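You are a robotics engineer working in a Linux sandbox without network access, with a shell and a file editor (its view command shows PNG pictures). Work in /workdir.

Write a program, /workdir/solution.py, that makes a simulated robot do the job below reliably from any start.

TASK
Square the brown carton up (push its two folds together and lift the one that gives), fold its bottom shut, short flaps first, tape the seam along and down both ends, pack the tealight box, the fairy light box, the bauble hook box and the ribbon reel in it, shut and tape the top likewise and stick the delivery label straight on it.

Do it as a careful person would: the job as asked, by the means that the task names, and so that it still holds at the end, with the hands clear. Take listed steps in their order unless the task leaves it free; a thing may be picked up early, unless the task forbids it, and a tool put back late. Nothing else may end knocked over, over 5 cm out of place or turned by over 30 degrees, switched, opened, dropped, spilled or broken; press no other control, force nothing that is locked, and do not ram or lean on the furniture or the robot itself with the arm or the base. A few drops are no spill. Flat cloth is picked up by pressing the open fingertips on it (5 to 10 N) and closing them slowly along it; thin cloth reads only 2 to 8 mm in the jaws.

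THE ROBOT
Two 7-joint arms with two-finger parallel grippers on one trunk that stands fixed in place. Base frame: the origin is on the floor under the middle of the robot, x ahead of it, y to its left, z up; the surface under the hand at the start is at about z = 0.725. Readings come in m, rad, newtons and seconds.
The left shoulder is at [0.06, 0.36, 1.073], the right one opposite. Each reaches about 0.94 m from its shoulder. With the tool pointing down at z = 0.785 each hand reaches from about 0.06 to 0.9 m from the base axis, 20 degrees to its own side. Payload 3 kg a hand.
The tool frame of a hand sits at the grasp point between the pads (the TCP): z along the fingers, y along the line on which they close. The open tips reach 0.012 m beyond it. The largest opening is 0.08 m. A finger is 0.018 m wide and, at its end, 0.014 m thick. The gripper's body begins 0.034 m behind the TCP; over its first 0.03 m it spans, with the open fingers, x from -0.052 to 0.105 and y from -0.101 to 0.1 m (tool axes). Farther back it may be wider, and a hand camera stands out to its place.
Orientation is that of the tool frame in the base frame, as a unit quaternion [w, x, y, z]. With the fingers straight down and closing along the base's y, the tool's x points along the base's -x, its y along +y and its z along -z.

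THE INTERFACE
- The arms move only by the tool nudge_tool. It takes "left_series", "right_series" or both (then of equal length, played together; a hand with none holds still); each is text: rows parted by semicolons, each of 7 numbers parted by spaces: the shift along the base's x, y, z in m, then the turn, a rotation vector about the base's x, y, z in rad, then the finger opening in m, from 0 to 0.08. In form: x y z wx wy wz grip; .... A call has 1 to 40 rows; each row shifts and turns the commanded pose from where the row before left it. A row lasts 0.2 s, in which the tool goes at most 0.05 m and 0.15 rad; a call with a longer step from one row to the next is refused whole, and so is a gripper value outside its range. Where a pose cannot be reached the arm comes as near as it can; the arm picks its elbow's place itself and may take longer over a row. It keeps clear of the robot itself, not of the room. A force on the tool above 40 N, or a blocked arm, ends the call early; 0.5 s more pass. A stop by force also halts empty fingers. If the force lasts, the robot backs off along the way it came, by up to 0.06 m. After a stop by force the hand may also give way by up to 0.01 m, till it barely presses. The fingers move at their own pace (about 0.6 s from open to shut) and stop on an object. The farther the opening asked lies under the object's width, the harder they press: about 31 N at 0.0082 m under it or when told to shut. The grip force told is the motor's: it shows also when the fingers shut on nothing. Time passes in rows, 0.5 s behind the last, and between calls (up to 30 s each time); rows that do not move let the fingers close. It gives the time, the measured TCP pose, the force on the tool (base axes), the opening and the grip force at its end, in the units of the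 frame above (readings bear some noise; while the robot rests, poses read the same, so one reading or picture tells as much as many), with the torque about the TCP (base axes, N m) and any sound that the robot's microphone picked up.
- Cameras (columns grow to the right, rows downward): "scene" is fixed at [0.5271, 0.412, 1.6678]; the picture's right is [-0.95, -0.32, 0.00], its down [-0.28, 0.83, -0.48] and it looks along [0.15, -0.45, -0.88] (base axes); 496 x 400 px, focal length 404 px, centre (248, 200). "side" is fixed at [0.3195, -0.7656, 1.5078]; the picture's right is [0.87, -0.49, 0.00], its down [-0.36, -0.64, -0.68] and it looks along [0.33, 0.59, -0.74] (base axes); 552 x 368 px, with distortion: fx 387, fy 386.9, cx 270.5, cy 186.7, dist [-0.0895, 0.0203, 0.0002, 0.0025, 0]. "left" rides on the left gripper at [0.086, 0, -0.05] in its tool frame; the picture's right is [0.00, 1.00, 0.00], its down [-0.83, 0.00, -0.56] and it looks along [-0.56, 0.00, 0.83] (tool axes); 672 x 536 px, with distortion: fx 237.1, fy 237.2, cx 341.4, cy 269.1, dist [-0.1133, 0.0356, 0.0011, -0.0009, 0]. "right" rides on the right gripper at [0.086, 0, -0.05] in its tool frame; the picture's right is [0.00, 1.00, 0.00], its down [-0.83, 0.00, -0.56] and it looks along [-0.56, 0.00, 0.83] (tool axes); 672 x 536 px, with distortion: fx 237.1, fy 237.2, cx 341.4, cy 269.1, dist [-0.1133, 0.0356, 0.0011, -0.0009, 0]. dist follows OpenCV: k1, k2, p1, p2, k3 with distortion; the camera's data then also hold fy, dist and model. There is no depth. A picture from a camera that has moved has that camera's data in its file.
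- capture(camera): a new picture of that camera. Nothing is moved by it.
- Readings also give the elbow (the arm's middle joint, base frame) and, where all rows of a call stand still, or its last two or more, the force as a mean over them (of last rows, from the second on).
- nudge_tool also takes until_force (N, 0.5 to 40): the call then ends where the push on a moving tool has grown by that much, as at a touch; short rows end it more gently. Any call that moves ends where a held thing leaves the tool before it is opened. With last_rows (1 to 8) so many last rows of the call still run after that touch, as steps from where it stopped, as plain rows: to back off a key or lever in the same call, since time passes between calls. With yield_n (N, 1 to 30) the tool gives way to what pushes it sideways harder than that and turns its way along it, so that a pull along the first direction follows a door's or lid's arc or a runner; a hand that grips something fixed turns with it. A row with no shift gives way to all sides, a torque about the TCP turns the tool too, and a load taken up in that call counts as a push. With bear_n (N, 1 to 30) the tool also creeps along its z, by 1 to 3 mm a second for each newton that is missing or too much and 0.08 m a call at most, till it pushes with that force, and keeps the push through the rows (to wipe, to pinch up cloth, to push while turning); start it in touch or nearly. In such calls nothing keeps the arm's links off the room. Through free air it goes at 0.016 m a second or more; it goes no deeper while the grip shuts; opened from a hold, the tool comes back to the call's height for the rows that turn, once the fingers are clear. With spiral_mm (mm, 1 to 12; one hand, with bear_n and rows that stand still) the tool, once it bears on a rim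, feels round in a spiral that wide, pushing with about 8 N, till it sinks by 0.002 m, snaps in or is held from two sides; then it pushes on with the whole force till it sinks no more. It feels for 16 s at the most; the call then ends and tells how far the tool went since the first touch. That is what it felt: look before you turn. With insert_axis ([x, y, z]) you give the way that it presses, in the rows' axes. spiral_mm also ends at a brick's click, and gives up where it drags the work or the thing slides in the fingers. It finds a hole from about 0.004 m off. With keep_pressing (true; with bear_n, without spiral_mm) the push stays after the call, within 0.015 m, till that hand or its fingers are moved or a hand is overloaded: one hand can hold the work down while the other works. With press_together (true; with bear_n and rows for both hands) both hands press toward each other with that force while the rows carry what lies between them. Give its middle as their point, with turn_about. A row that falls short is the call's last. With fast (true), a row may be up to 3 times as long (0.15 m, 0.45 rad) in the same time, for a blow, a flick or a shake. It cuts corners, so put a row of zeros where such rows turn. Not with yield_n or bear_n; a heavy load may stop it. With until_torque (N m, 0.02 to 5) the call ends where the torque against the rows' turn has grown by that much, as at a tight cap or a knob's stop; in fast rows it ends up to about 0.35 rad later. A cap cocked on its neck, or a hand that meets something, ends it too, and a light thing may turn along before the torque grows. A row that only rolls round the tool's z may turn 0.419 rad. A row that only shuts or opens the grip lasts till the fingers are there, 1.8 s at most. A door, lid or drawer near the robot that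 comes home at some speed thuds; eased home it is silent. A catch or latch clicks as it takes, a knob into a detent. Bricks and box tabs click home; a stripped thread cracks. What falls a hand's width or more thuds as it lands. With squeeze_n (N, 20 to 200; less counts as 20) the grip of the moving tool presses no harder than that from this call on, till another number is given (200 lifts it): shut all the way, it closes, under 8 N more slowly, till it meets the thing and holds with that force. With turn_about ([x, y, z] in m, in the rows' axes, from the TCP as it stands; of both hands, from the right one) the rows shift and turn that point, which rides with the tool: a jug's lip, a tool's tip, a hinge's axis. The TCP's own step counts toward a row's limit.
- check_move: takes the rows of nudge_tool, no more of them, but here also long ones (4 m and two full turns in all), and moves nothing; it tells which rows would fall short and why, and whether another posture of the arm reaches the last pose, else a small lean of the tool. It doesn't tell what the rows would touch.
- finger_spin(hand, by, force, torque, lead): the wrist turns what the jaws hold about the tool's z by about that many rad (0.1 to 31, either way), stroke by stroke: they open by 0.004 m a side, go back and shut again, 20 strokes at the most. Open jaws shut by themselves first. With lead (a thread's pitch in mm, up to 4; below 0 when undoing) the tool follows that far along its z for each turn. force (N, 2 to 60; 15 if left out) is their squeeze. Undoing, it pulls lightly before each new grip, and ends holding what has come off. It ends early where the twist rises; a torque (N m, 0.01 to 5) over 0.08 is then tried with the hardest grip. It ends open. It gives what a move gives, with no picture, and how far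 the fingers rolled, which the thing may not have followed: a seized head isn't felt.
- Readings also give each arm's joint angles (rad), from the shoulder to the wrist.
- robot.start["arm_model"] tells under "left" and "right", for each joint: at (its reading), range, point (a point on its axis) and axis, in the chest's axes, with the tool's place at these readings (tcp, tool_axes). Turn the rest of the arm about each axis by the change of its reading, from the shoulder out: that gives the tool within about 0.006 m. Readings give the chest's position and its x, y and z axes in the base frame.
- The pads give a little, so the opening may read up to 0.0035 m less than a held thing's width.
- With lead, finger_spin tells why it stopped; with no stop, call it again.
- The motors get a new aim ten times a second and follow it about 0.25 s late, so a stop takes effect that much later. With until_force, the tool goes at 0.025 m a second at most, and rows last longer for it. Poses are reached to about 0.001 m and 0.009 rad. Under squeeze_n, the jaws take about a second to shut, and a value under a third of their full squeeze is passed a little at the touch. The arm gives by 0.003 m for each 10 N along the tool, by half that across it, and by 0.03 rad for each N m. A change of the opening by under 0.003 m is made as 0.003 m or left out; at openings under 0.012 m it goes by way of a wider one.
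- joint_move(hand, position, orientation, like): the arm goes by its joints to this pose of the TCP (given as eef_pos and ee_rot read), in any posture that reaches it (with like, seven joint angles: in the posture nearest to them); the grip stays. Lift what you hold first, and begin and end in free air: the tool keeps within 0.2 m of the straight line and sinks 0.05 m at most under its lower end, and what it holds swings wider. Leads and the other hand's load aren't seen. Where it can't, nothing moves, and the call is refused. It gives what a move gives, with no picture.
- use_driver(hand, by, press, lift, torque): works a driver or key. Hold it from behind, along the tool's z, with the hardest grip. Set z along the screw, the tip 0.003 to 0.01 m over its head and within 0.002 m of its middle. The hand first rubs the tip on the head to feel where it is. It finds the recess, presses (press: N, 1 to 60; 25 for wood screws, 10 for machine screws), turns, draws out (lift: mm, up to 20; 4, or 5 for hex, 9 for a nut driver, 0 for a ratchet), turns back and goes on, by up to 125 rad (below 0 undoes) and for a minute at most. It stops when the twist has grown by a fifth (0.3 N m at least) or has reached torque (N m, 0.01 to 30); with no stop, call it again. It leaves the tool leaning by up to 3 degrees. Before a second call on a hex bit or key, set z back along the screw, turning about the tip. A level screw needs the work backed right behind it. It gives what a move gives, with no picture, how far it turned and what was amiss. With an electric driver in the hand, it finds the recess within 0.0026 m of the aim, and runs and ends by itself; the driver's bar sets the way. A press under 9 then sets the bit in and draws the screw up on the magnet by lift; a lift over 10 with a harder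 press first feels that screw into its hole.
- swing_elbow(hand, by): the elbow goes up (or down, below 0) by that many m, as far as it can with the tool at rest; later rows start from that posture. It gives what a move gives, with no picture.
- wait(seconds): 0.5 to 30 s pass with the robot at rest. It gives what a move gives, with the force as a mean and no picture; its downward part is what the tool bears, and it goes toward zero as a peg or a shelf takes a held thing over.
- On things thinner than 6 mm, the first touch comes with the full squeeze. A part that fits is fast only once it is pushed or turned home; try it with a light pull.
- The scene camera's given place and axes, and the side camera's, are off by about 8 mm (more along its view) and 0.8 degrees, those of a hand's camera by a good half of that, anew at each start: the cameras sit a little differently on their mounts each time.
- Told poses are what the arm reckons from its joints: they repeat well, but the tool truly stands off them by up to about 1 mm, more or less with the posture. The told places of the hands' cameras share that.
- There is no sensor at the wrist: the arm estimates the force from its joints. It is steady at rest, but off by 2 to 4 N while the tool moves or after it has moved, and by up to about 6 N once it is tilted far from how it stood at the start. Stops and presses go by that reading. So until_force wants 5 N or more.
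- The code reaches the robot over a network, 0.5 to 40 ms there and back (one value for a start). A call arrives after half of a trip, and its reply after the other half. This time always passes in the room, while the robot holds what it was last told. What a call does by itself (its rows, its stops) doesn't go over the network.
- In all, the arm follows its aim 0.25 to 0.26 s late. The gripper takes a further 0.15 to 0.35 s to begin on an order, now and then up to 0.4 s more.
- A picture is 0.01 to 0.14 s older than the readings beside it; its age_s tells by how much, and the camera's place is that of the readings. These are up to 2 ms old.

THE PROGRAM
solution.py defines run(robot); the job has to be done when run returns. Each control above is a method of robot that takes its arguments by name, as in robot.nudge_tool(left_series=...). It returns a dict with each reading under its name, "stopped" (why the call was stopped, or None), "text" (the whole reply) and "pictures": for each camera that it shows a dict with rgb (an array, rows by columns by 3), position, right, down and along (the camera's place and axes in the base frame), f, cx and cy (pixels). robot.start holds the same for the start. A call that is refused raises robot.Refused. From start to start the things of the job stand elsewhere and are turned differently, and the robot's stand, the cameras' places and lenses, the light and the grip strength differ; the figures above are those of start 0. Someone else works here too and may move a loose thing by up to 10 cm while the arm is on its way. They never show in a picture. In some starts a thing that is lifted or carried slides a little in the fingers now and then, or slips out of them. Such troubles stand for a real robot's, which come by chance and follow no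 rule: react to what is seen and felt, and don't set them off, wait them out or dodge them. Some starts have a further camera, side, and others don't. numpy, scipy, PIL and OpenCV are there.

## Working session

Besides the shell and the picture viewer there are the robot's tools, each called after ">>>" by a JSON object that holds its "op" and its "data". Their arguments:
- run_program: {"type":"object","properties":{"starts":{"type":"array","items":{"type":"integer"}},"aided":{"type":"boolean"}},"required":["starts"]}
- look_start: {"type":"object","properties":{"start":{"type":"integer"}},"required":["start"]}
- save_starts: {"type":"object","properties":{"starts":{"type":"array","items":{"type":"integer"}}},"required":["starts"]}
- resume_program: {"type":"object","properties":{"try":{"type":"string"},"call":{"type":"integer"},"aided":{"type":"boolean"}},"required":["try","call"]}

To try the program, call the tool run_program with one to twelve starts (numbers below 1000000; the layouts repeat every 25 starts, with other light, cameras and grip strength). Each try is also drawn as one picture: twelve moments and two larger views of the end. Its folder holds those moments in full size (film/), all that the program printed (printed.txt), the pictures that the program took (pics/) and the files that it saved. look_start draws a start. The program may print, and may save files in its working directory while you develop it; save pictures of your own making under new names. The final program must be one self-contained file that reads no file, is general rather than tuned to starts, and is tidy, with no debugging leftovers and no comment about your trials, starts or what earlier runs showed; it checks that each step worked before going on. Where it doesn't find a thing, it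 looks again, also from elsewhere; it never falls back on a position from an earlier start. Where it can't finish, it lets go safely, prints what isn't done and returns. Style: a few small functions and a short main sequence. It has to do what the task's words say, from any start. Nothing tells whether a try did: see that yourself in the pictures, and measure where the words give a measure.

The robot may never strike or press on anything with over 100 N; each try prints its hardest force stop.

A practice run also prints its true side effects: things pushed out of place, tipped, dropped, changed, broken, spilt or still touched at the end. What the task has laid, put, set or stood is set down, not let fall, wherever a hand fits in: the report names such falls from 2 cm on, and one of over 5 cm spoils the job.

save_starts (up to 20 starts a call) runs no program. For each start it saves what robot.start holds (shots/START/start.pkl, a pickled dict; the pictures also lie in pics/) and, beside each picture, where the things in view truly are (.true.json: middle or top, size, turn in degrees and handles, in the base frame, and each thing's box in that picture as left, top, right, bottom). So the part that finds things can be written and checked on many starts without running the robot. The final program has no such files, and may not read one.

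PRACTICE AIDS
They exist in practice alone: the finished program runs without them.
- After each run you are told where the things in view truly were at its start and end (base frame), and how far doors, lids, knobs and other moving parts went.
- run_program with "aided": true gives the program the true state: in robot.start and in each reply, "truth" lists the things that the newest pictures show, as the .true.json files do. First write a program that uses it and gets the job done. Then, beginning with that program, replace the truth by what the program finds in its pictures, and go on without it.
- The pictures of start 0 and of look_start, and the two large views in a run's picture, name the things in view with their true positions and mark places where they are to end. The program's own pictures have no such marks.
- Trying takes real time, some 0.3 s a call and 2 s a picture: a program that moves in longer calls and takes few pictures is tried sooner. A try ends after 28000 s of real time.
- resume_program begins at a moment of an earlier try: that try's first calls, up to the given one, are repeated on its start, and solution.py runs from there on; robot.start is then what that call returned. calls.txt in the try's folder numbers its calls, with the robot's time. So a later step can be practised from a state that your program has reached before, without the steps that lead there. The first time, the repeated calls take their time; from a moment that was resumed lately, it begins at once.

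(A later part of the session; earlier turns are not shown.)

```bash
cd /workdir; cat src/4_steps.py
```

```text
# ---------------------------------------------------------------- common moves

def park(bench, *hands):
    arms = bench.arms
    rest = {hand: Pose(vec(0.64, -0.04 + 0.46 * SIDE[hand], 1.06), DOWN, 0.08) for hand in hands}
    try:
        arms.travel(**rest)
    except Trouble as e:
        print('   park', e)
        if min(arms.goal[hand].p[2] for hand in hands) < 1.0:
            raise
    for hand in hands:
        if arms.tangled(hand, 0.8) or np.linalg.norm(arms.goal[hand].p - rest[hand].p) > 0.01:
            print('   untangle', hand, arms.readings[hand + '_joint angles'])
            arms.untangle(hand, rest[hand])


def approach(bench, name, height=1.06, **hover):
    """Bring the hands to poses near the thing and look, until it is seen to have stayed where it was."""
    for _ in range(4):
        spot = bench.spot[name]
        bench.arms.travel(spot, height, **hover)
        if apart(spot, bench.look(name, *hover)) < 0.012:
            return bench.spot[name]
        height = 0
    raise Trouble(f'the {name} keeps moving')


def inspect_carton(bench):
    """Look at the squared carton from both sides."""
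    level = MIDDLE[bench.stance] + 0.23
    return approach(bench, 'carton', **{hand: tip((-0.02, 0.21 * s, level), aim(-90 * s, 12, 90 * s), 0.08)
                                        for hand, s in SIDE.items()})


def both(pose_of, *args):
    """Mirrored ways for the two hands, from a function of the side and each of the values."""
    return {hand: [pose_of(s, *values) for values in zip(*args)] for hand, s in SIDE.items()}


# ---------------------------------------------------------------- squaring the carton

def room_to_open(spot, others):
    """How much room the flat carton and the hands at its folds have at a spot."""
    zones = [((-0.128, -FOLD, 0), (0.128, FOLD, 2)), ((-0.105, -FOLD - 0.045, 0), (0.105, FOLD + 0.035, 2)),
             ((-0.02, -FOLD - 0.085, 0), (0.02, FOLD + 0.04, 2))]
    return gap(seen_from(spot, others), zones)


def make_room(bench):
    """Slide the flat carton, under the fingertips, to where both its folds are free."""
    arms = bench.arms
    for _ in range(7):
        others = bench.points('carton')
        spots = [WORK * (1, 1, 0) + offset for offset in itertools.product((-0.005, 0.015), np.arange(-0.08, 0.1, 0.01), range(-12, 13, 4))]
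        goal = max(spots, key=lambda spot: min(room_to_open(spot, others), 0.03) - 0.05 * apart(spot, WORK))
        if room_to_open(goal, others) < 0.012:
            move_aside(bench, min(GOODS, key=lambda name: room_to_open(goal, bench.points_of(name))), 0.16)
            continue
        if apart(bench.spot['carton'], goal) < 0.04 and room_to_open(bench.spot['carton'], others) > min(room_to_open(goal, others), 0.02) - 0.01:
            return
        press = tip((0, -0.035, TABLE + 0.025), DOWN, 0.08)
        spot = approach(bench, 'carton', 0.95, right=shifted(press, 0.18 * Z))
        arms.move(spot, right=[press])
        arms.shift('right', -0.025 * Z, until_force=6)
        press.p[2] = arms.goal['right'].p[2]
        arms.move(spot + 1.05 * (goal - spot), right=[press], step=0.008, turn=2, bear_n=8)
        arms.shift('right', 0.22 * Z)
        print('   drag goal', goal.round(3), 'room', round(room_to_open(goal, others), 3), 'got', bench.look('carton', 'right').round(3))


def on_folds(opening, rise, left_lean, right_lean, slide, lift, squeeze):
    """A finger edge of each hand in the groove of a fold, for a carton opened and tipped by these angles."""
    hinge = vec(0, FOLD - LENGTH + slide, TABLE + CARD + lift)
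    left = hinge + LENGTH * vec(0, cos(rise), sin(rise)) + 0.0007 * max(0, cos(opening)) * Z
    right = hinge + WIDTH * vec(0, -cos(opening - rise), sin(opening - rise))
    right -= vec(0, 0.001 * sin(opening), 0.0025 * max(0, cos(opening)))
    inward = squeeze * (right - left) / np.linalg.norm(right - left)
    poses = []
    for point, R in ((left + inward, aim(90, left_lean, 90)), (right - inward, aim(-90, right_lean, -90))):
        poses.append(tip(point - FINGER * R[:, 0], R, 0.05))
    return poses


def follow_folds(arms, keys, first_spot, last_spot=None, step=0.01):
    keys = np.array(keys, float)
    shares = np.linspace(0, 1, 5 * len(keys) - 4)[1:]
    ways = []
    for share in shares:
        key = [np.interp(share, np.linspace(0, 1, len(keys)), column) for column in keys.T]
        spot = first_spot if last_spot is None else first_spot + share * (last_spot - first_spot)
        ways.append([placed(spot, pose) for pose in on_folds(*key)])
    arms.move(left=[left for left, _ in ways], right=[right for _, right in ways], step=step, turn=3)


def open_up(bench):
    """Push the folds together, lift the one that gives, bend the corners past square and stand the carton on end."""
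    arms = bench.arms
    left, right = on_folds(2, 0, 10, 15, 0, 0, -0.007)
    spot = approach(bench, 'carton', 0.95, left=shifted(left, 0.13 * Z), right=shifted(right, 0.13 * Z))
    arms.move(spot, left=[shifted(left, 0.008 * Z)], right=[shifted(right, 0.008 * Z)], step=0.03)
    error = {}
    for hand in SIDE:
        arms.shift(hand, -0.016 * Z, until_force=6, step=0.002)
        p, R, _ = arms.goal[hand]
        error[hand] = np.clip(p[2] + TIP * R[2, 2] - FINGER * abs(R[2, 0]) - TABLE - 0.0002, -0.002, 0.002) * Z
        print('   table', hand, error[hand][2].round(4), arms.force(hand))
        arms.shift(hand, 0.002 * Z)
    for opening, squeeze in ((2, -0.007), (2, 0.006), (6, 0.006), (6, 0.011), (10, 0.009), (15, 0.005)):
        poses = on_folds(opening, 0, 10, 15, 0, 0, squeeze)
        arms.move(spot, **{hand: [shifted(pose, error[hand])] for hand, pose in zip(SIDE, poses)}, step=0.003)
        print('   open', opening, arms.force('left'), arms.force('right'))
    raised, bent = (35, 0, 15, 15, 0, 0.045, 0.002), (135, 43, 80, 32, -0.04, 0.008, 0.002)
    follow_folds(arms, [(15, 0, 10, 15, 0, 0, 0.005), (35, 0, 15, 15, 0, 0.008, 0.002), raised], spot)
    print('   raised', arms.force('left'), arms.force('right'))
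    goal = vec(*at(WORK, 0.0365 * Y)[:2], WORK[2])
    follow_folds(arms, [raised, (55, 0, 37, 15, -0.02, 0.045, 0.002), (85, 14, 55, 21, -0.04, 0.03, 0.002),
                        (110, 25, 73, 25, -0.04, 0.015, 0.002), bent], spot, goal)
    arms.wait(20)
    print('   bent', arms.force('left'), arms.force('right'))
    follow_folds(arms, [bent, (115, 62, 45, 48, 0, 0.008, 0.002), (100, 74, 25, 58, 0.03, 0.003, 0.002),
                        (90, 78, 15, 58, 0.04, 0.0005, 0.002), (84, 76, 15, 56, 0.04, 0.0005, 0.002)], goal)
    left, right = arms.goal['left'], arms.goal['right']
    arms.move(left=[shifted(left, vec(0, 0.02, 0.03))], right=[shifted(right, vec(0, -0.025, 0.02))], step=0.01)
    arms.move(left=[shifted(left, vec(0, 0.08, 0.06))], right=[shifted(right, vec(0, -0.06, 0.13))])
    bench.stance, bench.spot['carton'] = ON_END, WORK.copy()
    inspect_carton(bench)


# For each stance: the hands' roll at the start, the grip from the carton's middle, and the wrists' lean.
ROLLS = {ON_END: (-90, vec(0, 0, 0.046), 0), BOTTOM_UP: (-35, vec(-0.046, 0, 0), 0),
         ON_OTHER_END: (-90, vec(-0.026, 0, 0.038), 12)}


def roll_over(bench):
    """Take the carton by its long walls between both hands, turn it by a quarter and set it down."""
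    arms = bench.arms
    start, offset, lean = ROLLS[bench.stance]
    hold = -0.008 if lean else -0.006

    def clasp(side, point, turned, spare):
        reach = WIDTH / 2 + CARD + FINGER * sin(lean) + spare
        return tip(point + side * reach * Y, rot(Y, start + turned) @ aim(90 * side, 90 - lean, 90 * side), 0.08 if lean else 0.06)

    first = MIDDLE[bench.stance] * Z + offset
    last = MIDDLE[bench.stance + 1] * Z + rot(Y, 90) @ offset
    spot = approach(bench, 'carton', **{hand: clasp(s, first + 0.06 * Z, 0, 0.08) for hand, s in SIDE.items()})
    arms.move(spot, **both(clasp, [first], [0], [0.025]))
    arms.move(spot, **both(clasp, [first], [0], [hold]), step=0.005)
    print('   clasp', lean, hold, arms.force('left'), arms.force('right'))
    if arms.force('left')[1] - arms.force('right')[1] < 4:
        raise Trouble('the hands did not meet the carton')

    def swing(side, share):
        point = vec(first[0] + share * (last[0] - first[0]), 0, TABLE + 0.225)
        if lean:
            point[2] = TABLE + first[2] - TABLE + (last[2] - TABLE) * sin(90 * share) - (first[2] - TABLE) * (1 - cos(90 * share)) + 0.015
        return placed(spot + share * (WORK - spot), clasp(side, point, 90 * share, hold))

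    arms.move(**both(swing, np.linspace(0, 1, 17)), step=0.02)
    print('   turned', arms.force('left'), arms.force('right'), arms.heard); arms.heard = ''
    arms.move(WORK, **both(clasp, [last + 0.015 * Z], [90], [hold]), step=0.02)
    arms.move(WORK, **both(clasp, [last - 0.0005 * Z] * 2, [90, 90], [hold, 0.015]), step=0.005)
    arms.move(WORK, **both(clasp, [last + 0.03 * Z], [90], [0.07]))
    bench.stance, bench.spot['carton'] = bench.stance + 1, WORK.copy()
    if bench.stance == ON_OTHER_END:
        bench.flaps, bench.under = bench.under, bench.flaps
    inspect_carton(bench)


# ---------------------------------------------------------------- flaps

def rim(bench):
    """The height of the long flaps' creases."""
    return MIDDLE[bench.stance] + HEIGHT / 2


def on_flap(bench, out, angle, radius, R, grip, inside=False):
    """The fingertips against a flap that stands at the angle (0 upright, 90 shut), so far from its crease."""
    is_long = abs(out[1])
    crease = out * (WIDTH if is_long else LENGTH) / 2 + (rim(bench) - (0 if is_long else STEP)) * Z
    face = (out * cos(angle) + Z * sin(angle)) * (-1 if inside else 1)
    along = Z * cos(angle) - out * sin(angle)
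    bulk = FINGER * abs(face @ R[:, 0]) + (0.012 + grip / 2) * abs(face @ R[:, 1])
    if not inside:
        overhang = max(0, face @ R[:, 2]) / max(0.3, -along @ R[:, 2]) if angle < 0 else 0
        bulk += CARD / 2 + (FLAP - radius) * overhang
    return tip(crease + radius * along + bulk * face, R, grip)


def from_side(side, lean):
    return aim(-90 * side, lean, 90 * side)


def from_end(side, angle=0):
    """The left hand works the near short flap and the right hand the far one, leaning back where that is far out."""
    return aim(0, 33, 180) if side > 0 else aim(180, np.interp(angle, (-60, -15), (12, 0)), 180)


def sweep(bench, pose_of, first, last, back, hold, wide=0):
    """Both hands swing a pair of flaps, so that their pushes cancel, and hold them until the creases have set."""
    arms = bench.arms
    start = {hand: shifted(pose_of(s, first), -s * wide * X) for hand, s in SIDE.items()}
    spot = approach(bench, 'carton', **{hand: shifted(pose, 0.1 * Z) for hand, pose in start.items()})
    arms.move(spot, **{hand: [pose] for hand, pose in start.items()}, step=0.03)
    arms.move(spot, **both(pose_of, np.linspace(first, last, 18)), step=0.012)
    print('   swept', arms.force('left'), arms.force('right'))
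    arms.wait(hold)
    arms.move(spot, **both(pose_of, np.linspace(last, back, 6)[1:]), step=0.02)
    arms.move(**{hand: [shifted(arms.goal[hand], vec(0, y * s, 0.09)) for y in (0, 0.09)] for hand, s in SIDE.items()})


def spread_long_flaps(bench):
    def push(side, angle):
        return on_flap(bench, side * Y, angle, np.interp(angle, (-100, -60, 0), (0.047, 0.051, 0.066)), from_side(side, np.interp(angle, (-35, 9), (14, 23))), 0.04, True)
    sweep(bench, push, 9, -100, -35, 3)


def spread_short_flaps(bench):
    def push(side, angle):
        R = aim(0, np.interp(angle, (-50, 0), (22, 33)), 180) if side > 0 else from_end(side)
        return on_flap(bench, -side * X, angle, np.interp(angle, (-85, 0), (0.05, 0.066)), R, 0, True)
    sweep(bench, push, 12, -85, -25, 5)


def fold_short_flaps(bench, first):
    def push(side, angle):
        return on_flap(bench, -side * X, angle, np.interp(angle, (20, 115), (0.058, 0.045)), from_end(side, angle), 0)
    sweep(bench, push, first, 108, 35, 15, 0.025 if first < -20 else 0)


def fold_long_flaps(bench):
    """The right hand keeps both short flaps down until the left has folded a long one over them."""
    arms = bench.arms

    def push(side, angle, lean=45):
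        return on_flap(bench, side * Y, angle, np.interp(angle, (30, 90), (0.059, 0.045)), from_side(side, lean), 0.05)

    def beside(side):
        return [shifted(push(side, -62), vec(0, 0.05 * side, 0.06)), shifted(push(side, -62), vec(0, 0.02 * side, -0.004))]

    hold = tip((0, -0.045, rim(bench) - 0.002), aim(90), 0.08)
    spot = approach(bench, 'carton', left=shifted(beside(1)[0], 0.06 * Z), right=shifted(hold, 0.12 * Z))
    arms.move(spot, right=[shifted(hold, 0.055 * Z)], left=beside(1))
    arms.move(spot, right=[hold], step=0.01)
    print('   hold', arms.force('right'))
    arms.move(spot, left=[push(1, angle) for angle in range(-62, 59, 6)], step=0.01)
    arms.move(spot, right=[shifted(hold, 0.1 * Z), shifted(beside(-1)[0], 0.06 * Z), *beside(-1)])
    arms.move(spot, left=[push(1, angle, np.interp(angle, (58, 90), (45, 8))) for angle in range(62, 91, 4)], step=0.01)
    arms.shift('left', -0.004 * Z, step=0.003)
    print('   A down', arms.force('left'))
    arms.move(spot, right=[push(-1, angle) for angle in range(-62, 95, 6)], step=0.01)
    arms.wait(8)
    arms.move(spot, **both(lambda s, angle: push(s, angle, 8 if s > 0 else 45), range(90, 19, -10)), step=0.012)
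    arms.move(**{hand: [shifted(arms.goal[hand], vec(0, 0.06 * s, 0.08))] for hand, s in SIDE.items()})


def shut_flaps(bench, short_from):
    fold_short_flaps(bench, short_from)
    inspect_carton(bench)
    fold_long_flaps(bench)
    inspect_carton(bench)


# ---------------------------------------------------------------- tape

# The hand leans back until the handle's tail all but rests against it, so that the nose cannot droop.
GUN_GRASP = Pose(HANDLE, aim(0, 20, 180), 0.05)


def take_gun(bench):
    arms = bench.arms
    spot = approach(bench, 'tape gun', right=shifted(GUN_GRASP._replace(R=DOWN), 0.14 * Z))
    arms.move(spot, right=[shifted(GUN_GRASP, 0.05 * Z), shifted(GUN_GRASP, 0.01 * Z)], step=0.03)
    arms.move(spot, right=[GUN_GRASP], step=0.004)
    print('   at gun', arms.force('right'))
    arms.grip('right', 0, squeeze_n=200)
    gun_report(bench, 'gun gripped')
    arms.shift('right', 0.02 * Z, step=0.01)
    arms.shift('right', 0.18 * Z, step=0.03)
    gun_report(bench, 'gun lifted')


def gun_report(bench, tag, hands=('right',)):
    arms = bench.arms
    t = bench.truth(hands, tag).get('red tape gun')
    p, R, _ = arms.pose('right')
    if t:
        c, h = (np.array(t['centre']) - p) @ R, (np.array(t['handles'][0]) - p) @ R
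        print('   ' + tag, arms.width('right'), arms.readings['right_finger_force'], 'centre', c.round(4), 'droop', np.degrees(np.arctan2(c[2] - h[2], h[0] - c[0])).round(1), 'twist', np.degrees(np.arctan2(c[1] - h[1], np.hypot(c[2] - h[2], h[0] - c[0]))).round(1))


def put_gun_back(bench):
    arms = bench.arms
    spot, grasp = bench.spot['tape gun'], GUN_GRASP._replace(grip=None)
    arms.move(turn=6, right=[shifted(arms.goal['right'], (rim(bench) + 0.26 - arms.goal['right'].p[2]) * Z)])
    arms.move(WORK, right=[with_gun((-0.03, -0.3, rim(bench) + 0.03), 0)], turn=6)
    arms.move(spot, right=[shifted(grasp, 0.22 * Z), shifted(grasp, 0.03 * Z)], turn=6)
    gun_report(bench, 'gun back')
    arms.move(spot, right=[shifted(grasp, 0.0005 * Z)], step=0.005)
    arms.grip('right', 0.05)
    arms.shift('right', 0.15 * Z)
    print('   gun was', spot, 'is', bench.look('tape gun', 'right'))


def with_gun(point, tilt):
    """The pose that has the gun's roller at the point, its nose swung from straight down toward the robot."""
    gun = rot(Y, tilt) @ aim(-90, 90, -90) @ DOWN
    return Pose(np.asarray(point, float) - gun @ (ROLLER - HANDLE), gun @ GUN_GRASP.R, None)


def run_tape(bench):
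    """Up the far wall, along the seam and down the near wall, while the left hand holds the flaps shut."""
    arms = bench.arms
    top, end = rim(bench) + CARD / 2, LENGTH / 2 + CARD
    R = aim(0, 12, 180)

    def press(angle):
        radius = np.interp(angle, (35, 90), (0.058, 0.05))
        half = WIDTH / 2 - radius * sin(angle) + CARD / 2 * cos(angle)
        return tip((-0.058, 0, rim(bench) + radius * cos(angle) + CARD / 2 * sin(angle)), R, min(0.08, 2 * half))

    def roll(step, *path):
        arms.move(spot, right=[with_gun((x, 0, top + z), tilt) for x, z, tilt in path], step=step)
        print('   roll', np.round(path[-1], 3), arms.force('right'), arms.readings['right_moment'][1], arms.width('right'), arms.heard)
        arms.heard = ''

    arms.move(bench.spot['carton'], right=[with_gun((end + 0.02, -0.26, top + 0.05), 10)], turn=6)
    arms.settle('right')
    spot = approach(bench, 'carton', left=shifted(press(35), 0.07 * Z))
    gun_report(bench, 'gun staged', SIDE)
    arms.move(spot, left=[press(35)])
    arms.move(spot, left=[press(angle) for angle in range(40, 91, 5)], step=0.006)
    arms.shift('left', -0.01 * Z, step=0.003)
    print('   pressed', arms.force('left'))
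    arms.move(spot, right=[with_gun((end + 0.035, y, top + z), 10) for y, z in ((-0.12, 0.045), (0, 0.025), (0, -0.047))])
    roll(0.004, (end + 0.016, -0.047, 10), (end + 0.003, -0.043, 10), (end - 0.004, 0, 10))
    roll(0.004, (end - 0.005, 0.012, 10), (end - 0.012, 0.016, 6), (end - 0.04, 0.008, -4))
    gun_report(bench, 'gun over')
    steady = tip((0.02, 0.054, top - 0.006), from_side(1, 25), 0.07)
    arms.move(spot, left=[shifted(press(90), 0.05 * Z), tip((-0.05, 0.22, top + 0.09), R), shifted(steady, vec(0, 0.15, 0.08)),
                          shifted(steady, 0.06 * Z), shifted(steady, 0.018 * Z)])
    arms.move(spot, left=[steady], step=0.004)
    print('   steady', arms.force('left'))
    roll(0.008, (0, 0.0075, -6), (0.008 - end, 0.0075, -6))
    gun_report(bench, 'gun on top')
    roll(0.004, (-end, 0.012, -6), (-end - 0.006, 0.013, -30), (-end - 0.013, 0.007, -62), (-end - 0.013, 0.001, -62))
    roll(0.004, (-end - 0.003, -0.002, -62), (-end + 0.001, -0.033, -62))
    gun_report(bench, 'gun down')
    roll(0.005, (-end - 0.005, -0.042, -42), (-end - 0.009, -0.044, -30))
    roll(0.005, (-end - 0.05, -0.044, -30))
    arms.move(spot, left=[shifted(steady, 0.1 * Z)])
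    park(bench, 'left')


def tape(bench):
    take_gun(bench)
    run_tape(bench)
    put_gun_back(bench)
    inspect_carton(bench)
    top = rim(bench)
    bench.arms.travel(bench.spot['carton'], top + 0.12, left=tip((-0.2, 0, top + 0.05), aim(0), 0.08), right=tip((0.17, 0, top + 0.05), aim(180, 12, 180), 0.08))
    bench.truth(SIDE, 'ends')
    inspect_carton(bench)


# ---------------------------------------------------------------- goods

# Where each good goes: how far from its middle it is held and with what lean it is picked up;
# then the fingertips in the carton, the lean about the jaws' line and the lean along the carton.
Slot = namedtuple('Slot', 'offset pick_lean point lean tilt')
SLOTS = {'tealight box': Slot(0.03, 8, (0.024, -0.026, TABLE + 0.055), 22, 16),
         'fairy light box': Slot(0.025, 3, (-0.027, -0.024, TABLE + 0.056), 22, -16),
         'ribbon reel': Slot(0, 20, (0.002, -0.037, TABLE + 0.066), 20, 0),
         'bauble hook box': Slot(0.008, 3, (0.002, 0.025, TABLE + 0.062), 3, 0)}
Grasp = namedtuple('Grasp', 'hand pose width')


def grasp_on(name, hand, turn, lean, tilt=0, skew=0, offset=0, depth=0.011):
    """A pinch on the top of a good, in its own frame; a positive lean raises the hand camera."""
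    length, width, height = GOODS[name]
    width = length if turn % 180 == 90 else width
    R = rot(Z, turn + skew) @ rot(X, tilt) @ aim(0, lean)
    point = rot(Z, turn) @ vec(-offset, 0, TABLE + height - depth)
    return Grasp(hand, tip(point, R, min(0.08, width + 0.026 + abs(skew) / 2000)), width)


def stretch(hand, pose):
    """The distance from the shoulder to the wrist."""
    return np.linalg.norm(pose.p - 0.21 * pose.R[:, 2] - SHOULDER * (1, SIDE[hand], 1))


def feasible(grasps, spot, others):
    """Those of the grasps on a good at the spot that are within reach and have room, with that room."""
    for grasp in grasps:
        pose = placed(spot, grasp.pose)
        twist = swing_and_twist(grasp.hand, pose.R)[3] * SIDE[grasp.hand]
        if stretch(grasp.hand, pose) < 0.775 and -215 < twist < 95:
            room = hand_gap(pose, others)
            if room > 0.002:
                yield grasp, min(room, 0.012)


def turns_for(name, quarters):
    length, width, _ = GOODS[name]
    return range(0, 360, 20 if length == width else 90 if quarters and length < 0.07 else 180)


def packing_grasps(name):
    return [grasp_on(name, 'left', turn, SLOTS[name].pick_lean, offset=SLOTS[name].offset) for turn in turns_for(name, False)]


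def carrying_grasps(name):
    """All kinds of grasp, the plainest first."""
    length, width, height = GOODS[name]
    slants = ((0, 0),) if length == width else ((0, 0), (0, 15), (0, -15), (12, 0), (-12, 0), *itertools.product((12, -12), (15, -15)))
    return [grasp_on(name, hand, turn, lean, tilt, skew, depth=min(height / 2, height - 0.016))
            for hand in SIDE for tilt, skew in slants for lean in (0, -12, -22, -28, 15, 25, 35, 45, 55)
            for turn in turns_for(name, True) if skew == 0 or turn % 180 == 0]


def obstacles(bench, name):
    """Points on all other things, and on whatever may stand behind the goods."""
    back = max(0.9, at(bench.spot[name], cloud(good_shape(name)))[:, 0].max()) + 0.02
    board = slab(vec(back, bench.spot[name][1] - 0.2, TABLE), 0.4 * Y, vec(0.1, 0, 0.25), 0.001 * X)
    return np.concatenate([bench.points(name), cloud([board], 0.02)])


def choose_grasp(bench, name, grasps):
    spot = bench.spot[name]
    options = sorted(feasible(grasps, spot, obstacles(bench, name)), key=lambda option: -option[1])
    for grasp, _ in options[:40]:
        pose = placed(spot, grasp.pose)
        if bench.arms.reaches(grasp.hand, bench.arms.route(grasp.hand, pose, 0.98)):
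            return grasp
    raise Trouble(f'the {name} cannot be gripped')


class Moved(Trouble): pass


def pick(bench, name, grasp):
    arms, hand = bench.arms, grasp.hand
    spot = approach(bench, name, 0.98, **{hand: shifted(grasp.pose, 0.1 * Z)})
    arms.move(spot, **{hand: [shifted(grasp.pose, 0.03 * Z), grasp.pose]}, step=0.025)
    if apart(spot, bench.look(name, hand)) > 0.01:
        print('   MOVED', name, spot, bench.spot[name])
        arms.shift(hand, 0.1 * Z)
        raise Moved()
    arms.grip(hand, 0, squeeze_n=25)
    arms.shift(hand, 0.05 * Z, step=0.025)
    print('   picked', name, arms.width(hand), grasp.width)
    if not -0.006 < arms.width(hand) - grasp.width < 0.012:
        raise Trouble(f'the {name} is not in the hand')


def free_spot(bench, name, grasp, limit):
    """A spot left of the limit that the carrying hand reaches and from which the good can be packed."""
    others, here = bench.points(name), bench.spot[name]
    outline = np.concatenate(good_shape(name)[0])
    box = [(outline.min(axis=0), outline.max(axis=0) + Z)]
    spots = [vec(x, y, here[2] + turn) for x in np.arange(0.6, 0.81, 0.02) for turn in range(-100, 101, 20)
             for y in np.arange(0.08, 0.35 if grasp.hand == 'left' else 0.19, 0.02)]
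    spots = [spot for spot in spots if (at(spot, outline).min(axis=0) > (0.57, limit, 0)).all()]
    for spot in sorted(spots, key=lambda spot: 0.3 * apart(spot, here) - min(spot[1], 0.25) + max(spot[0], 0.72)):
        if gap(seen_from(spot, others), box) > 0.02 and all(
                any(room > 0.005 for _, room in feasible(grasps, spot, others)) for grasps in ([grasp], packing_grasps(name))):
            way = [shifted(placed(place, grasp.pose), lift * Z) for place, lift in ((here, 0.22), (here, 0.1), (spot, 0.1), (spot, 0), (spot, 0.32))]
            if bench.arms.reaches(grasp.hand, way):
                return spot
    raise Trouble(f'there is no room for the {name}')


def move_aside(bench, name, limit):
    arms = bench.arms
    park(bench, 'left', 'right')
    grasp = choose_grasp(bench, name, carrying_grasps(name))
    hand, goal = grasp.hand, free_spot(bench, name, grasp, limit)
    print('   bring', name, hand, swing_and_twist(hand, placed(bench.spot[name], grasp.pose).R).round(), goal)
    pick(bench, name, grasp)
    arms.travel(goal, TABLE + 0.12, **{hand: shifted(grasp.pose, 0.012 * Z, 0)})
    arms.shift(hand, -0.02 * Z, until_force=6, step=0.004)
    arms.grip(hand, grasp.pose.grip)
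    arms.shift(hand, 0.12 * Z)
    bench.spot[name] = goal
    print('   now at', bench.look(name, hand).round(3))
    park(bench, hand)


def packable(bench, name):
    return any(feasible(packing_grasps(name), bench.spot[name], obstacles(bench, name)))


def clear_behind(bench):
    """Fetch the goods that would be out of reach behind the squared carton."""
    for name in GOODS:
        if bench.spot[name][1] < 0.12 and not packable(bench, name):
            move_aside(bench, name, bench.spot['carton'][1] + FOLD + 0.05)


def pack(bench, name):
    arms, slot = bench.arms, SLOTS[name]
    if not packable(bench, name):
        move_aside(bench, name, 0.05)
    grasp = choose_grasp(bench, name, packing_grasps(name))
    pick(bench, name, grasp)
    pose = tip(slot.point, rot(Y, -slot.tilt) @ aim(90, slot.lean, 90))
    spot = approach(bench, 'carton', 0.98, left=shifted(pose, 0.17 * Z))
    arms.move(spot, left=[shifted(pose, 0.04 * Z)], step=0.03)
    arms.move(spot, left=[pose], step=0.01)
    print('   in', arms.force('left'), {k: bench.truth(['left'], 'held').get(name, {}).get(k) for k in ('centre',)}, bench.T.get(name, {}).get('foot_top_z'))
    arms.grip('left', grasp.width + 0.014)
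    arms.move(spot, left=[shifted(pose, 0.04 * Z)], step=0.015)
    arms.move(spot, left=[shifted(pose, 0.17 * Z)])
    t = bench.truth(['left'], 'packed').get(name)
    print('   packed', t and (seen_from(spot, t['centre']).round(3), t['yaw'], t['tilt'], t['foot_top_z']), arms.heard); arms.heard = ''
    del bench.spot[name]


# ---------------------------------------------------------------- label

def flat_hand(point, slope, grip=None):
    """Fingers one above the other, pointing along x and down by the slope."""
    return tip(point, aim(90, 90 - slope, 180), grip)


def peel_label(bench):
    arms = bench.arms
    end = vec(-LABEL[0] / 2, 0, FEEDER)
    spot = approach(bench, 'label', right=flat_hand(end + (-0.04, 0, 0.11), 55, 0.03))
    for slope in range(33, 58, 5):
        way = [flat_hand(end + offset, slope) for offset in ((-0.022, 0, 0), (0.012, 0, 0), (0.019, 0, 0.007), (-0.002, 0, 0.08))]
        if arms.reaches('right', [placed(spot, pose) for pose in way]):
            break
    print('   slope', slope, spot)
    arms.move(spot, right=way[:1])
    arms.move(spot, right=way[1:3], step=0.008)
    bench.truth(['right'], 'at label')
    arms.grip('right', 0, squeeze_n=200)
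    arms.move(spot, right=way[3:], step=0.005)
    arms.move(spot, right=[flat_hand(end + (-0.03, 0, 0.16), 45)], step=0.02)
    t = bench.truth(['right'], 'label held').get('delivery label')
    print('   label', arms.width('right'), t and (seen_from(spot, t['centre']).round(3), t['yaw'], t['tilt']))


def stick_label(bench):
    arms = bench.arms
    top, strip = rim(bench) + CARD / 2, LABEL[0] / 3
    far = vec(LABEL[0] / 2 - 0.02, 0.03, top)

    def lay(share):
        slopes = vec(52 * (1 - share) ** 2, 46 * (1 - share), 35 + 15 * share)
        back = vec(strip, strip, 0.02) @ np.c_[-cos(slopes), 0 * slopes, sin(slopes)]
        return flat_hand(far + back, slopes[2])

    pin = tip(far + (-0.012, 0.022, 0.002), aim(90, 70, 90), 0)
    arms.travel(bench.spot['carton'], top + 0.15, right=flat_hand((0.1, -0.2, top + 0.14), 50))
    arms.move(bench.spot['carton'], right=[shifted(lay(0), 0.06 * Z)])
    spot = approach(bench, 'carton', left=shifted(pin, vec(0, 0.12, 0.05)))
    arms.move(spot, right=[lay(0)], step=0.02)
    arms.move(spot, right=[lay(share) for share in np.linspace(0.125, 1, 8)], step=0.004)
    bench.truth(SIDE, 'laid')
    arms.move(spot, left=[shifted(pin, 0.025 * Z)], step=0.03)
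    arms.move(spot, left=[pin], step=0.004)
    print('   pinned', arms.force('left'))
    arms.grip('right', 0.008)
    arms.move(spot, right=[shifted(lay(1), vec(-0.03, 0, 0.018)), shifted(lay(1), vec(-0.07, 0, 0.065))], step=0.005)
    bench.truth(SIDE, 'let go')
    arms.move(spot, left=[shifted(pin, 0.03 * Z), shifted(pin, vec(0, 0.15, 0.08))])
    park(bench, 'left', 'right')
    dab = tip(far * (0, 1, 1), aim(0), 0.035)
    arms.travel(spot, top + 0.1, right=shifted(dab, vec(far[0] - strip / 2, 0, 0.03)))
    for k in range(3):
        x = far[0] - strip * (k + 0.5)
        arms.move(spot, right=[shifted(dab, vec(x, 0, z)) for z in (0.03, 0.008)], step=0.02)
        arms.move(spot, right=[shifted(dab, vec(x, 0, z)) for z in (-0.004, -0.004)], step=0.004)
        print('   dab', arms.force('right'))
        arms.shift('right', 0.034 * Z)
    inspect_carton(bench)
    t = bench.T.get('delivery label')
    print('   label', t and (seen_from(bench.spot['carton'], t['centre']).round(3), t['yaw'], t['tilt'], t['foot_top_z']))
```

```bash
cd /workdir; cat src/5_main.py src/6_dev.py mk.sh; cat vt.py; cat lk.py; nproc; free -g
```

```text
# ---------------------------------------------------------------- the job

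TRIES = 5
JOB = [('find the things', survey),
       ('square the carton up', square_up),
       ('stand it bottom up', stand, BOTTOM_UP),
       ('fold the bottom shut', shut_flaps),
       ('tape the bottom', tape),
       ('stand the carton upright', stand, UPRIGHT),
       *[(f'pack the {name}', pack, name) for name in GOODS],
       ('fold the top shut', shut_flaps),
       ('tape the top', tape),
       ('stick the label on', stick_label)]


def withdraw(bench):
    """Back the hands off whatever they touch, put down what they still hold, and park them."""
    arms = bench.arms
    arms.wait(1)
    arms.settle(*SIDE)
    for hand in SIDE:
        if hand in bench.held and bench.held[hand][0] != 'label' and arms.width(hand) < 0.012:
            del bench.held[hand]
        pose = arms.goal[hand]
        if pose.p[2] < 1.06:
            with suppress(Trouble):
                if hand not in bench.held:
                    pose = shifted(pose, -0.04 * pose.R[:, 2], max(pose.grip, 0.01))
                arms.move(**{hand: [pose, shifted(pose, (1.06 - pose.p[2]) * Z)]}, step=0.03)
    park(bench, *(SIDE.keys() - bench.held or ['left']))
    for hand, (name, _) in list(bench.held.items()):
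        if name in GOODS:
            set_down(bench, hand, bench.spot[name])
        elif name == 'tape gun':
            put_gun_back(bench)
    park(bench, *SIDE)


def attempt(bench, step, *arguments):
    """Do a step, starting it afresh from a new survey after any trouble. Returns whether it got done."""
    for count in range(TRIES):
        try:
            if count:
                withdraw(bench)
                survey(bench)
            for hand in SIDE:
                if bench.arms.tangled(hand):
                    park(bench, hand)
            step(bench, *arguments)
            return True
        except (Trouble, bench.robot.Refused) as trouble:
            print(f'Trouble: {trouble}')
            print('  ', [f'{t.name}:{t.lineno}' for t in __import__('traceback').extract_tb(trouble.__traceback__)], bench.arms.readings['time']) #D
            if 'left the tool' in str(trouble):
                bench.held.clear()
    return False


def run(robot):
    bench = Bench(robot)
    for index, (title, step, *arguments) in enumerate(JOB):
        if not attempt(bench, step, *arguments):
            with suppress(Trouble, robot.Refused):
                withdraw(bench)
            print('Not done:', '; '.join(title for title, *_ in JOB[index:]))
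            return
        print('Done:', title)


import base64, pickle, traceback, builtins
RESUME = None
STOP = None
class Counting:
    def __init__(s, robot): s.robot, s.n, s.start, s.Refused, s.bench, s.k = robot, 0, robot.start, robot.Refused, None, 0
    def __getattr__(s, k):
        def f(**a):
            s.n += 1; r = getattr(s.robot, k)(**a)
            if k == 'capture':
                b = s.bench; s.k += 1; tag = '_'.join([f.name for f in traceback.extract_stack() if f.filename == __file__ and f.name not in ('f', 'view', 'look', 'run', 'attempt', '<listcomp>')][-2:])
                pickle.dump({'pics': {a['camera']: dict(r['pictures'][a['camera']])}, 'truth': {t['name']: t for t in r.get('truth') or []}, 'tag': tag, 'call': s.n, 'state': state(b),
                             'readings': {k: v for k, v in b.arms.readings.items() if k.startswith(('left_', 'right_'))}}, open(f'look{s.k:03d}_{tag}.pkl', 'wb'))
            return r
        return f

def state(b):
    d = {n: v for n, v in b.__dict__.items() if n not in ('robot', 'arms')}
    d['held'] = {h: (n, tuple(g)) for h, (n, g) in b.held.items()}; return d

def print(*a):
    line = ' '.join(map(str, a))
    with open('log.txt', 'a') as f: f.write(line + '\n')
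    if line.startswith(('Trouble', 'Not done')): builtins.print(line[:110])

def run(robot):
    np.set_printoptions(suppress=True, linewidth=200)
    robot = Counting(robot); first = 0
    if RESUME and 'left_eef_pos' not in robot.start: robot.start = robot.wait(seconds=0.5)
    bench = robot.bench = Bench(robot)
    if RESUME:
        sts = [pickle.loads(base64.b64decode(r)) for r in RESUME]
        st = min(sts, key=lambda st: sum(np.linalg.norm(st['goal'][h][0] - robot.start[h + '_eef_pos']) for h in SIDE) + abs(st['time'] - robot.start['time']))
        first = st.pop('index'); robot.n += st.pop('calls'); st.pop('time')
        bench.arms.goal = {h: Pose(*g) for h, g in st.pop('goal').items()}; bench.__dict__.update(st); bench.arms.settle(*SIDE)
    for k, (title, f, *a) in list(enumerate(JOB))[first:STOP]:
        pickle.dump(dict(state(bench), index=k, calls=robot.n, time=bench.arms.readings['time'], goal={h: tuple(g) for h, g in bench.arms.goal.items()}), open(f'stage{k:02d}.pkl', 'wb'))
        print(f'== {k} {title} call {robot.n} t={bench.arms.readings["time"]}')
        if not attempt(bench, f, *a):
            with suppress(Trouble, robot.Refused): withdraw(bench)
            print('Not done', title); return
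    print(f'== end call {robot.n} t={bench.arms.readings["time"]}')
#!/bin/bash
# mk.sh final | dev [run:stage,run:stage...|- [stop]]
cd /workdir
if [ "$1" = final ]; then cat src/[1-5]_*.py | grep -v '#D$' | python3 -c "import sys; print(sys.stdin.read().rstrip())" > solution.py; else cat src/[1-6]_*.py > solution.py; fi
python3 - "$@" <<'P'
import sys,base64,pickle,glob
a=sys.argv[1:]; s=open('/workdir/solution.py').read()
if len(a)>1 and a[1]!='-':
    L=[]
    for item in a[1].split(','):
        r,k=item.split(':'); r=r.replace('_','_start')
        f=glob.glob(f'/workdir/runs/{r}{"" if "_" in r else "*"}/stage{int(k):02d}.pkl')[0]; b=open(f,'rb').read(); L.append(base64.b64encode(b)); print('resume',f.split('/')[-2],'call',pickle.loads(b)['calls'])
    s=s.replace('RESUME = None','RESUME = '+repr(L))
if len(a)>2: s=s.replace('STOP = None','STOP = '+a[2])
open('/workdir/solution.py','w').write(s)
P
python3 -m py_compile solution.py && wc -l solution.py
"""vision test helpers"""
import pickle,glob,numpy as np,cv2,sys,time
np.set_printoptions(suppress=True,linewidth=200,precision=4)
def lib(*parts):
    g={}; exec(''.join(open(f'/workdir/src/{p}.py').read() for p in parts),g); return g
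def looks(run,tag='*'): return sorted(glob.glob(f'/workdir/runs/{run}/look*_{tag}.pkl'))
def load(f): return pickle.load(open(f,'rb'))
RUNS=[d.split('/')[-1] for d in sorted(glob.glob('/workdir/runs/0[45]*')) if len(glob.glob(d+'/look*survey.pkl'))>=4]
def true_spot(name,T,stance=None):
    """exact-ish spot from truth (None if not listed)"""
    if name!='carton':
        t=T.get({'tape gun':'red tape gun','label':'delivery label'}.get(name,name))
        if not t: return None
        s=np.array([*t['centre'][:2],t['yaw']+(90 if name=='label' else 0)]); a=np.radians(s[2])
        if name=='tape gun': s[:2]+=(.0344*np.cos(a)-.0084*np.sin(a),.0344*np.sin(a)+.0084*np.cos(a))
        return s
    b,f=T.get('brown carton back wall'),T.get('brown carton')
    if stance is None:
        if not b: return None
        yaw=f['yaw']+90 if f else np.degrees(np.arctan2(-b['axis'][1],-b['axis'][0])); a=np.radians(yaw)
        return np.array([b['centre'][0]-.075*np.sin(a),b['centre'][1]+.075*np.cos(a),yaw])
    if not(b and f): return None
    c=(np.array(f['centre'])+b['centre'])/2; d=np.array(f['centre'])-b['centre']
    yaw=(np.degrees(np.arctan2(d[1],d[0]))+45)%90-45
    if stance in(1,3): yaw=(f['yaw']+45)%90-45
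    return np.array([c[0],c[1],yaw])
class FakeRobot:
    def __init__(s,d): s.set(d); s.start=s.r
    def set(s,d):
        s.d=d; s.r=dict(d.get('readings') or {})
    def capture(s,camera): return {'pictures':{camera:s.d['pics'][camera]}}
def views_of(b,d,cams=None):
    b.robot.set(d); b.arms.readings=b.robot.r
    return [b.view(c) for c in (cams or d['pics']) if c!='scene']
def draw(view,shapes,col=(0,255,0),im=None,free=True):
    if im is None:
        im=np.ascontiguousarray(view.rgb[...,::-1].clip(0,255).astype(np.uint8))
        if free:
            m=cv2.resize(view.free,None,fx=2,fy=2,interpolation=cv2.INTER_NEAREST)==0; im[m]=im[m]//2+np.array([60,0,60],np.uint8)
    for shape in shapes:
        for p in view.outline(shape)[2]: cv2.circle(im,tuple((p*8).round().astype(int)),8,col,-1,cv2.LINE_AA,3)
    return im
def tile(ims,cols,out,scale=1):
    ims=[cv2.resize(i,None,fx=scale,fy=scale,interpolation=cv2.INTER_AREA) for i in ims]
    while len(ims)%cols: ims.append(0*ims[0])
    cv2.imwrite(out,np.vstack([np.hstack(ims[k:k+cols]) for k in range(0,len(ims),cols)]))
"""lk.py out cols scale run:idx[:cam][@crop]... montage of look pickles"""
import sys,glob,pickle,cv2,os,subprocess
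fs=[]
for a in sys.argv[4:]:
    crop=''
    if '@' in a: a,crop=a.split('@'); crop='@'+crop
    r,i,*c=a.split(':'); L=sorted(glob.glob(f'runs/{r.replace("_","_start")}{"" if "_" in r else "*"}/look*.pkl')); f=L[int(i)] if i.startswith('-') else [x for x in L if f'look{int(i):03d}' in x][0]
    d=pickle.load(open(f,'rb'))
    for cam in c or d['pics']:
        o=f'/tmp/{r}_{os.path.basename(f)[4:-4]}_{cam}.png'; cv2.imwrite(o,d['pics'][cam]['rgb'][...,::-1]); fs.append(o+crop)
subprocess.run(['python3','mont.py',*sys.argv[1:4],*fs])
2
               total        used        free      shared  buff/cache   available
Mem:               3           0           3           0           0           3
Swap:              0           0           0
```

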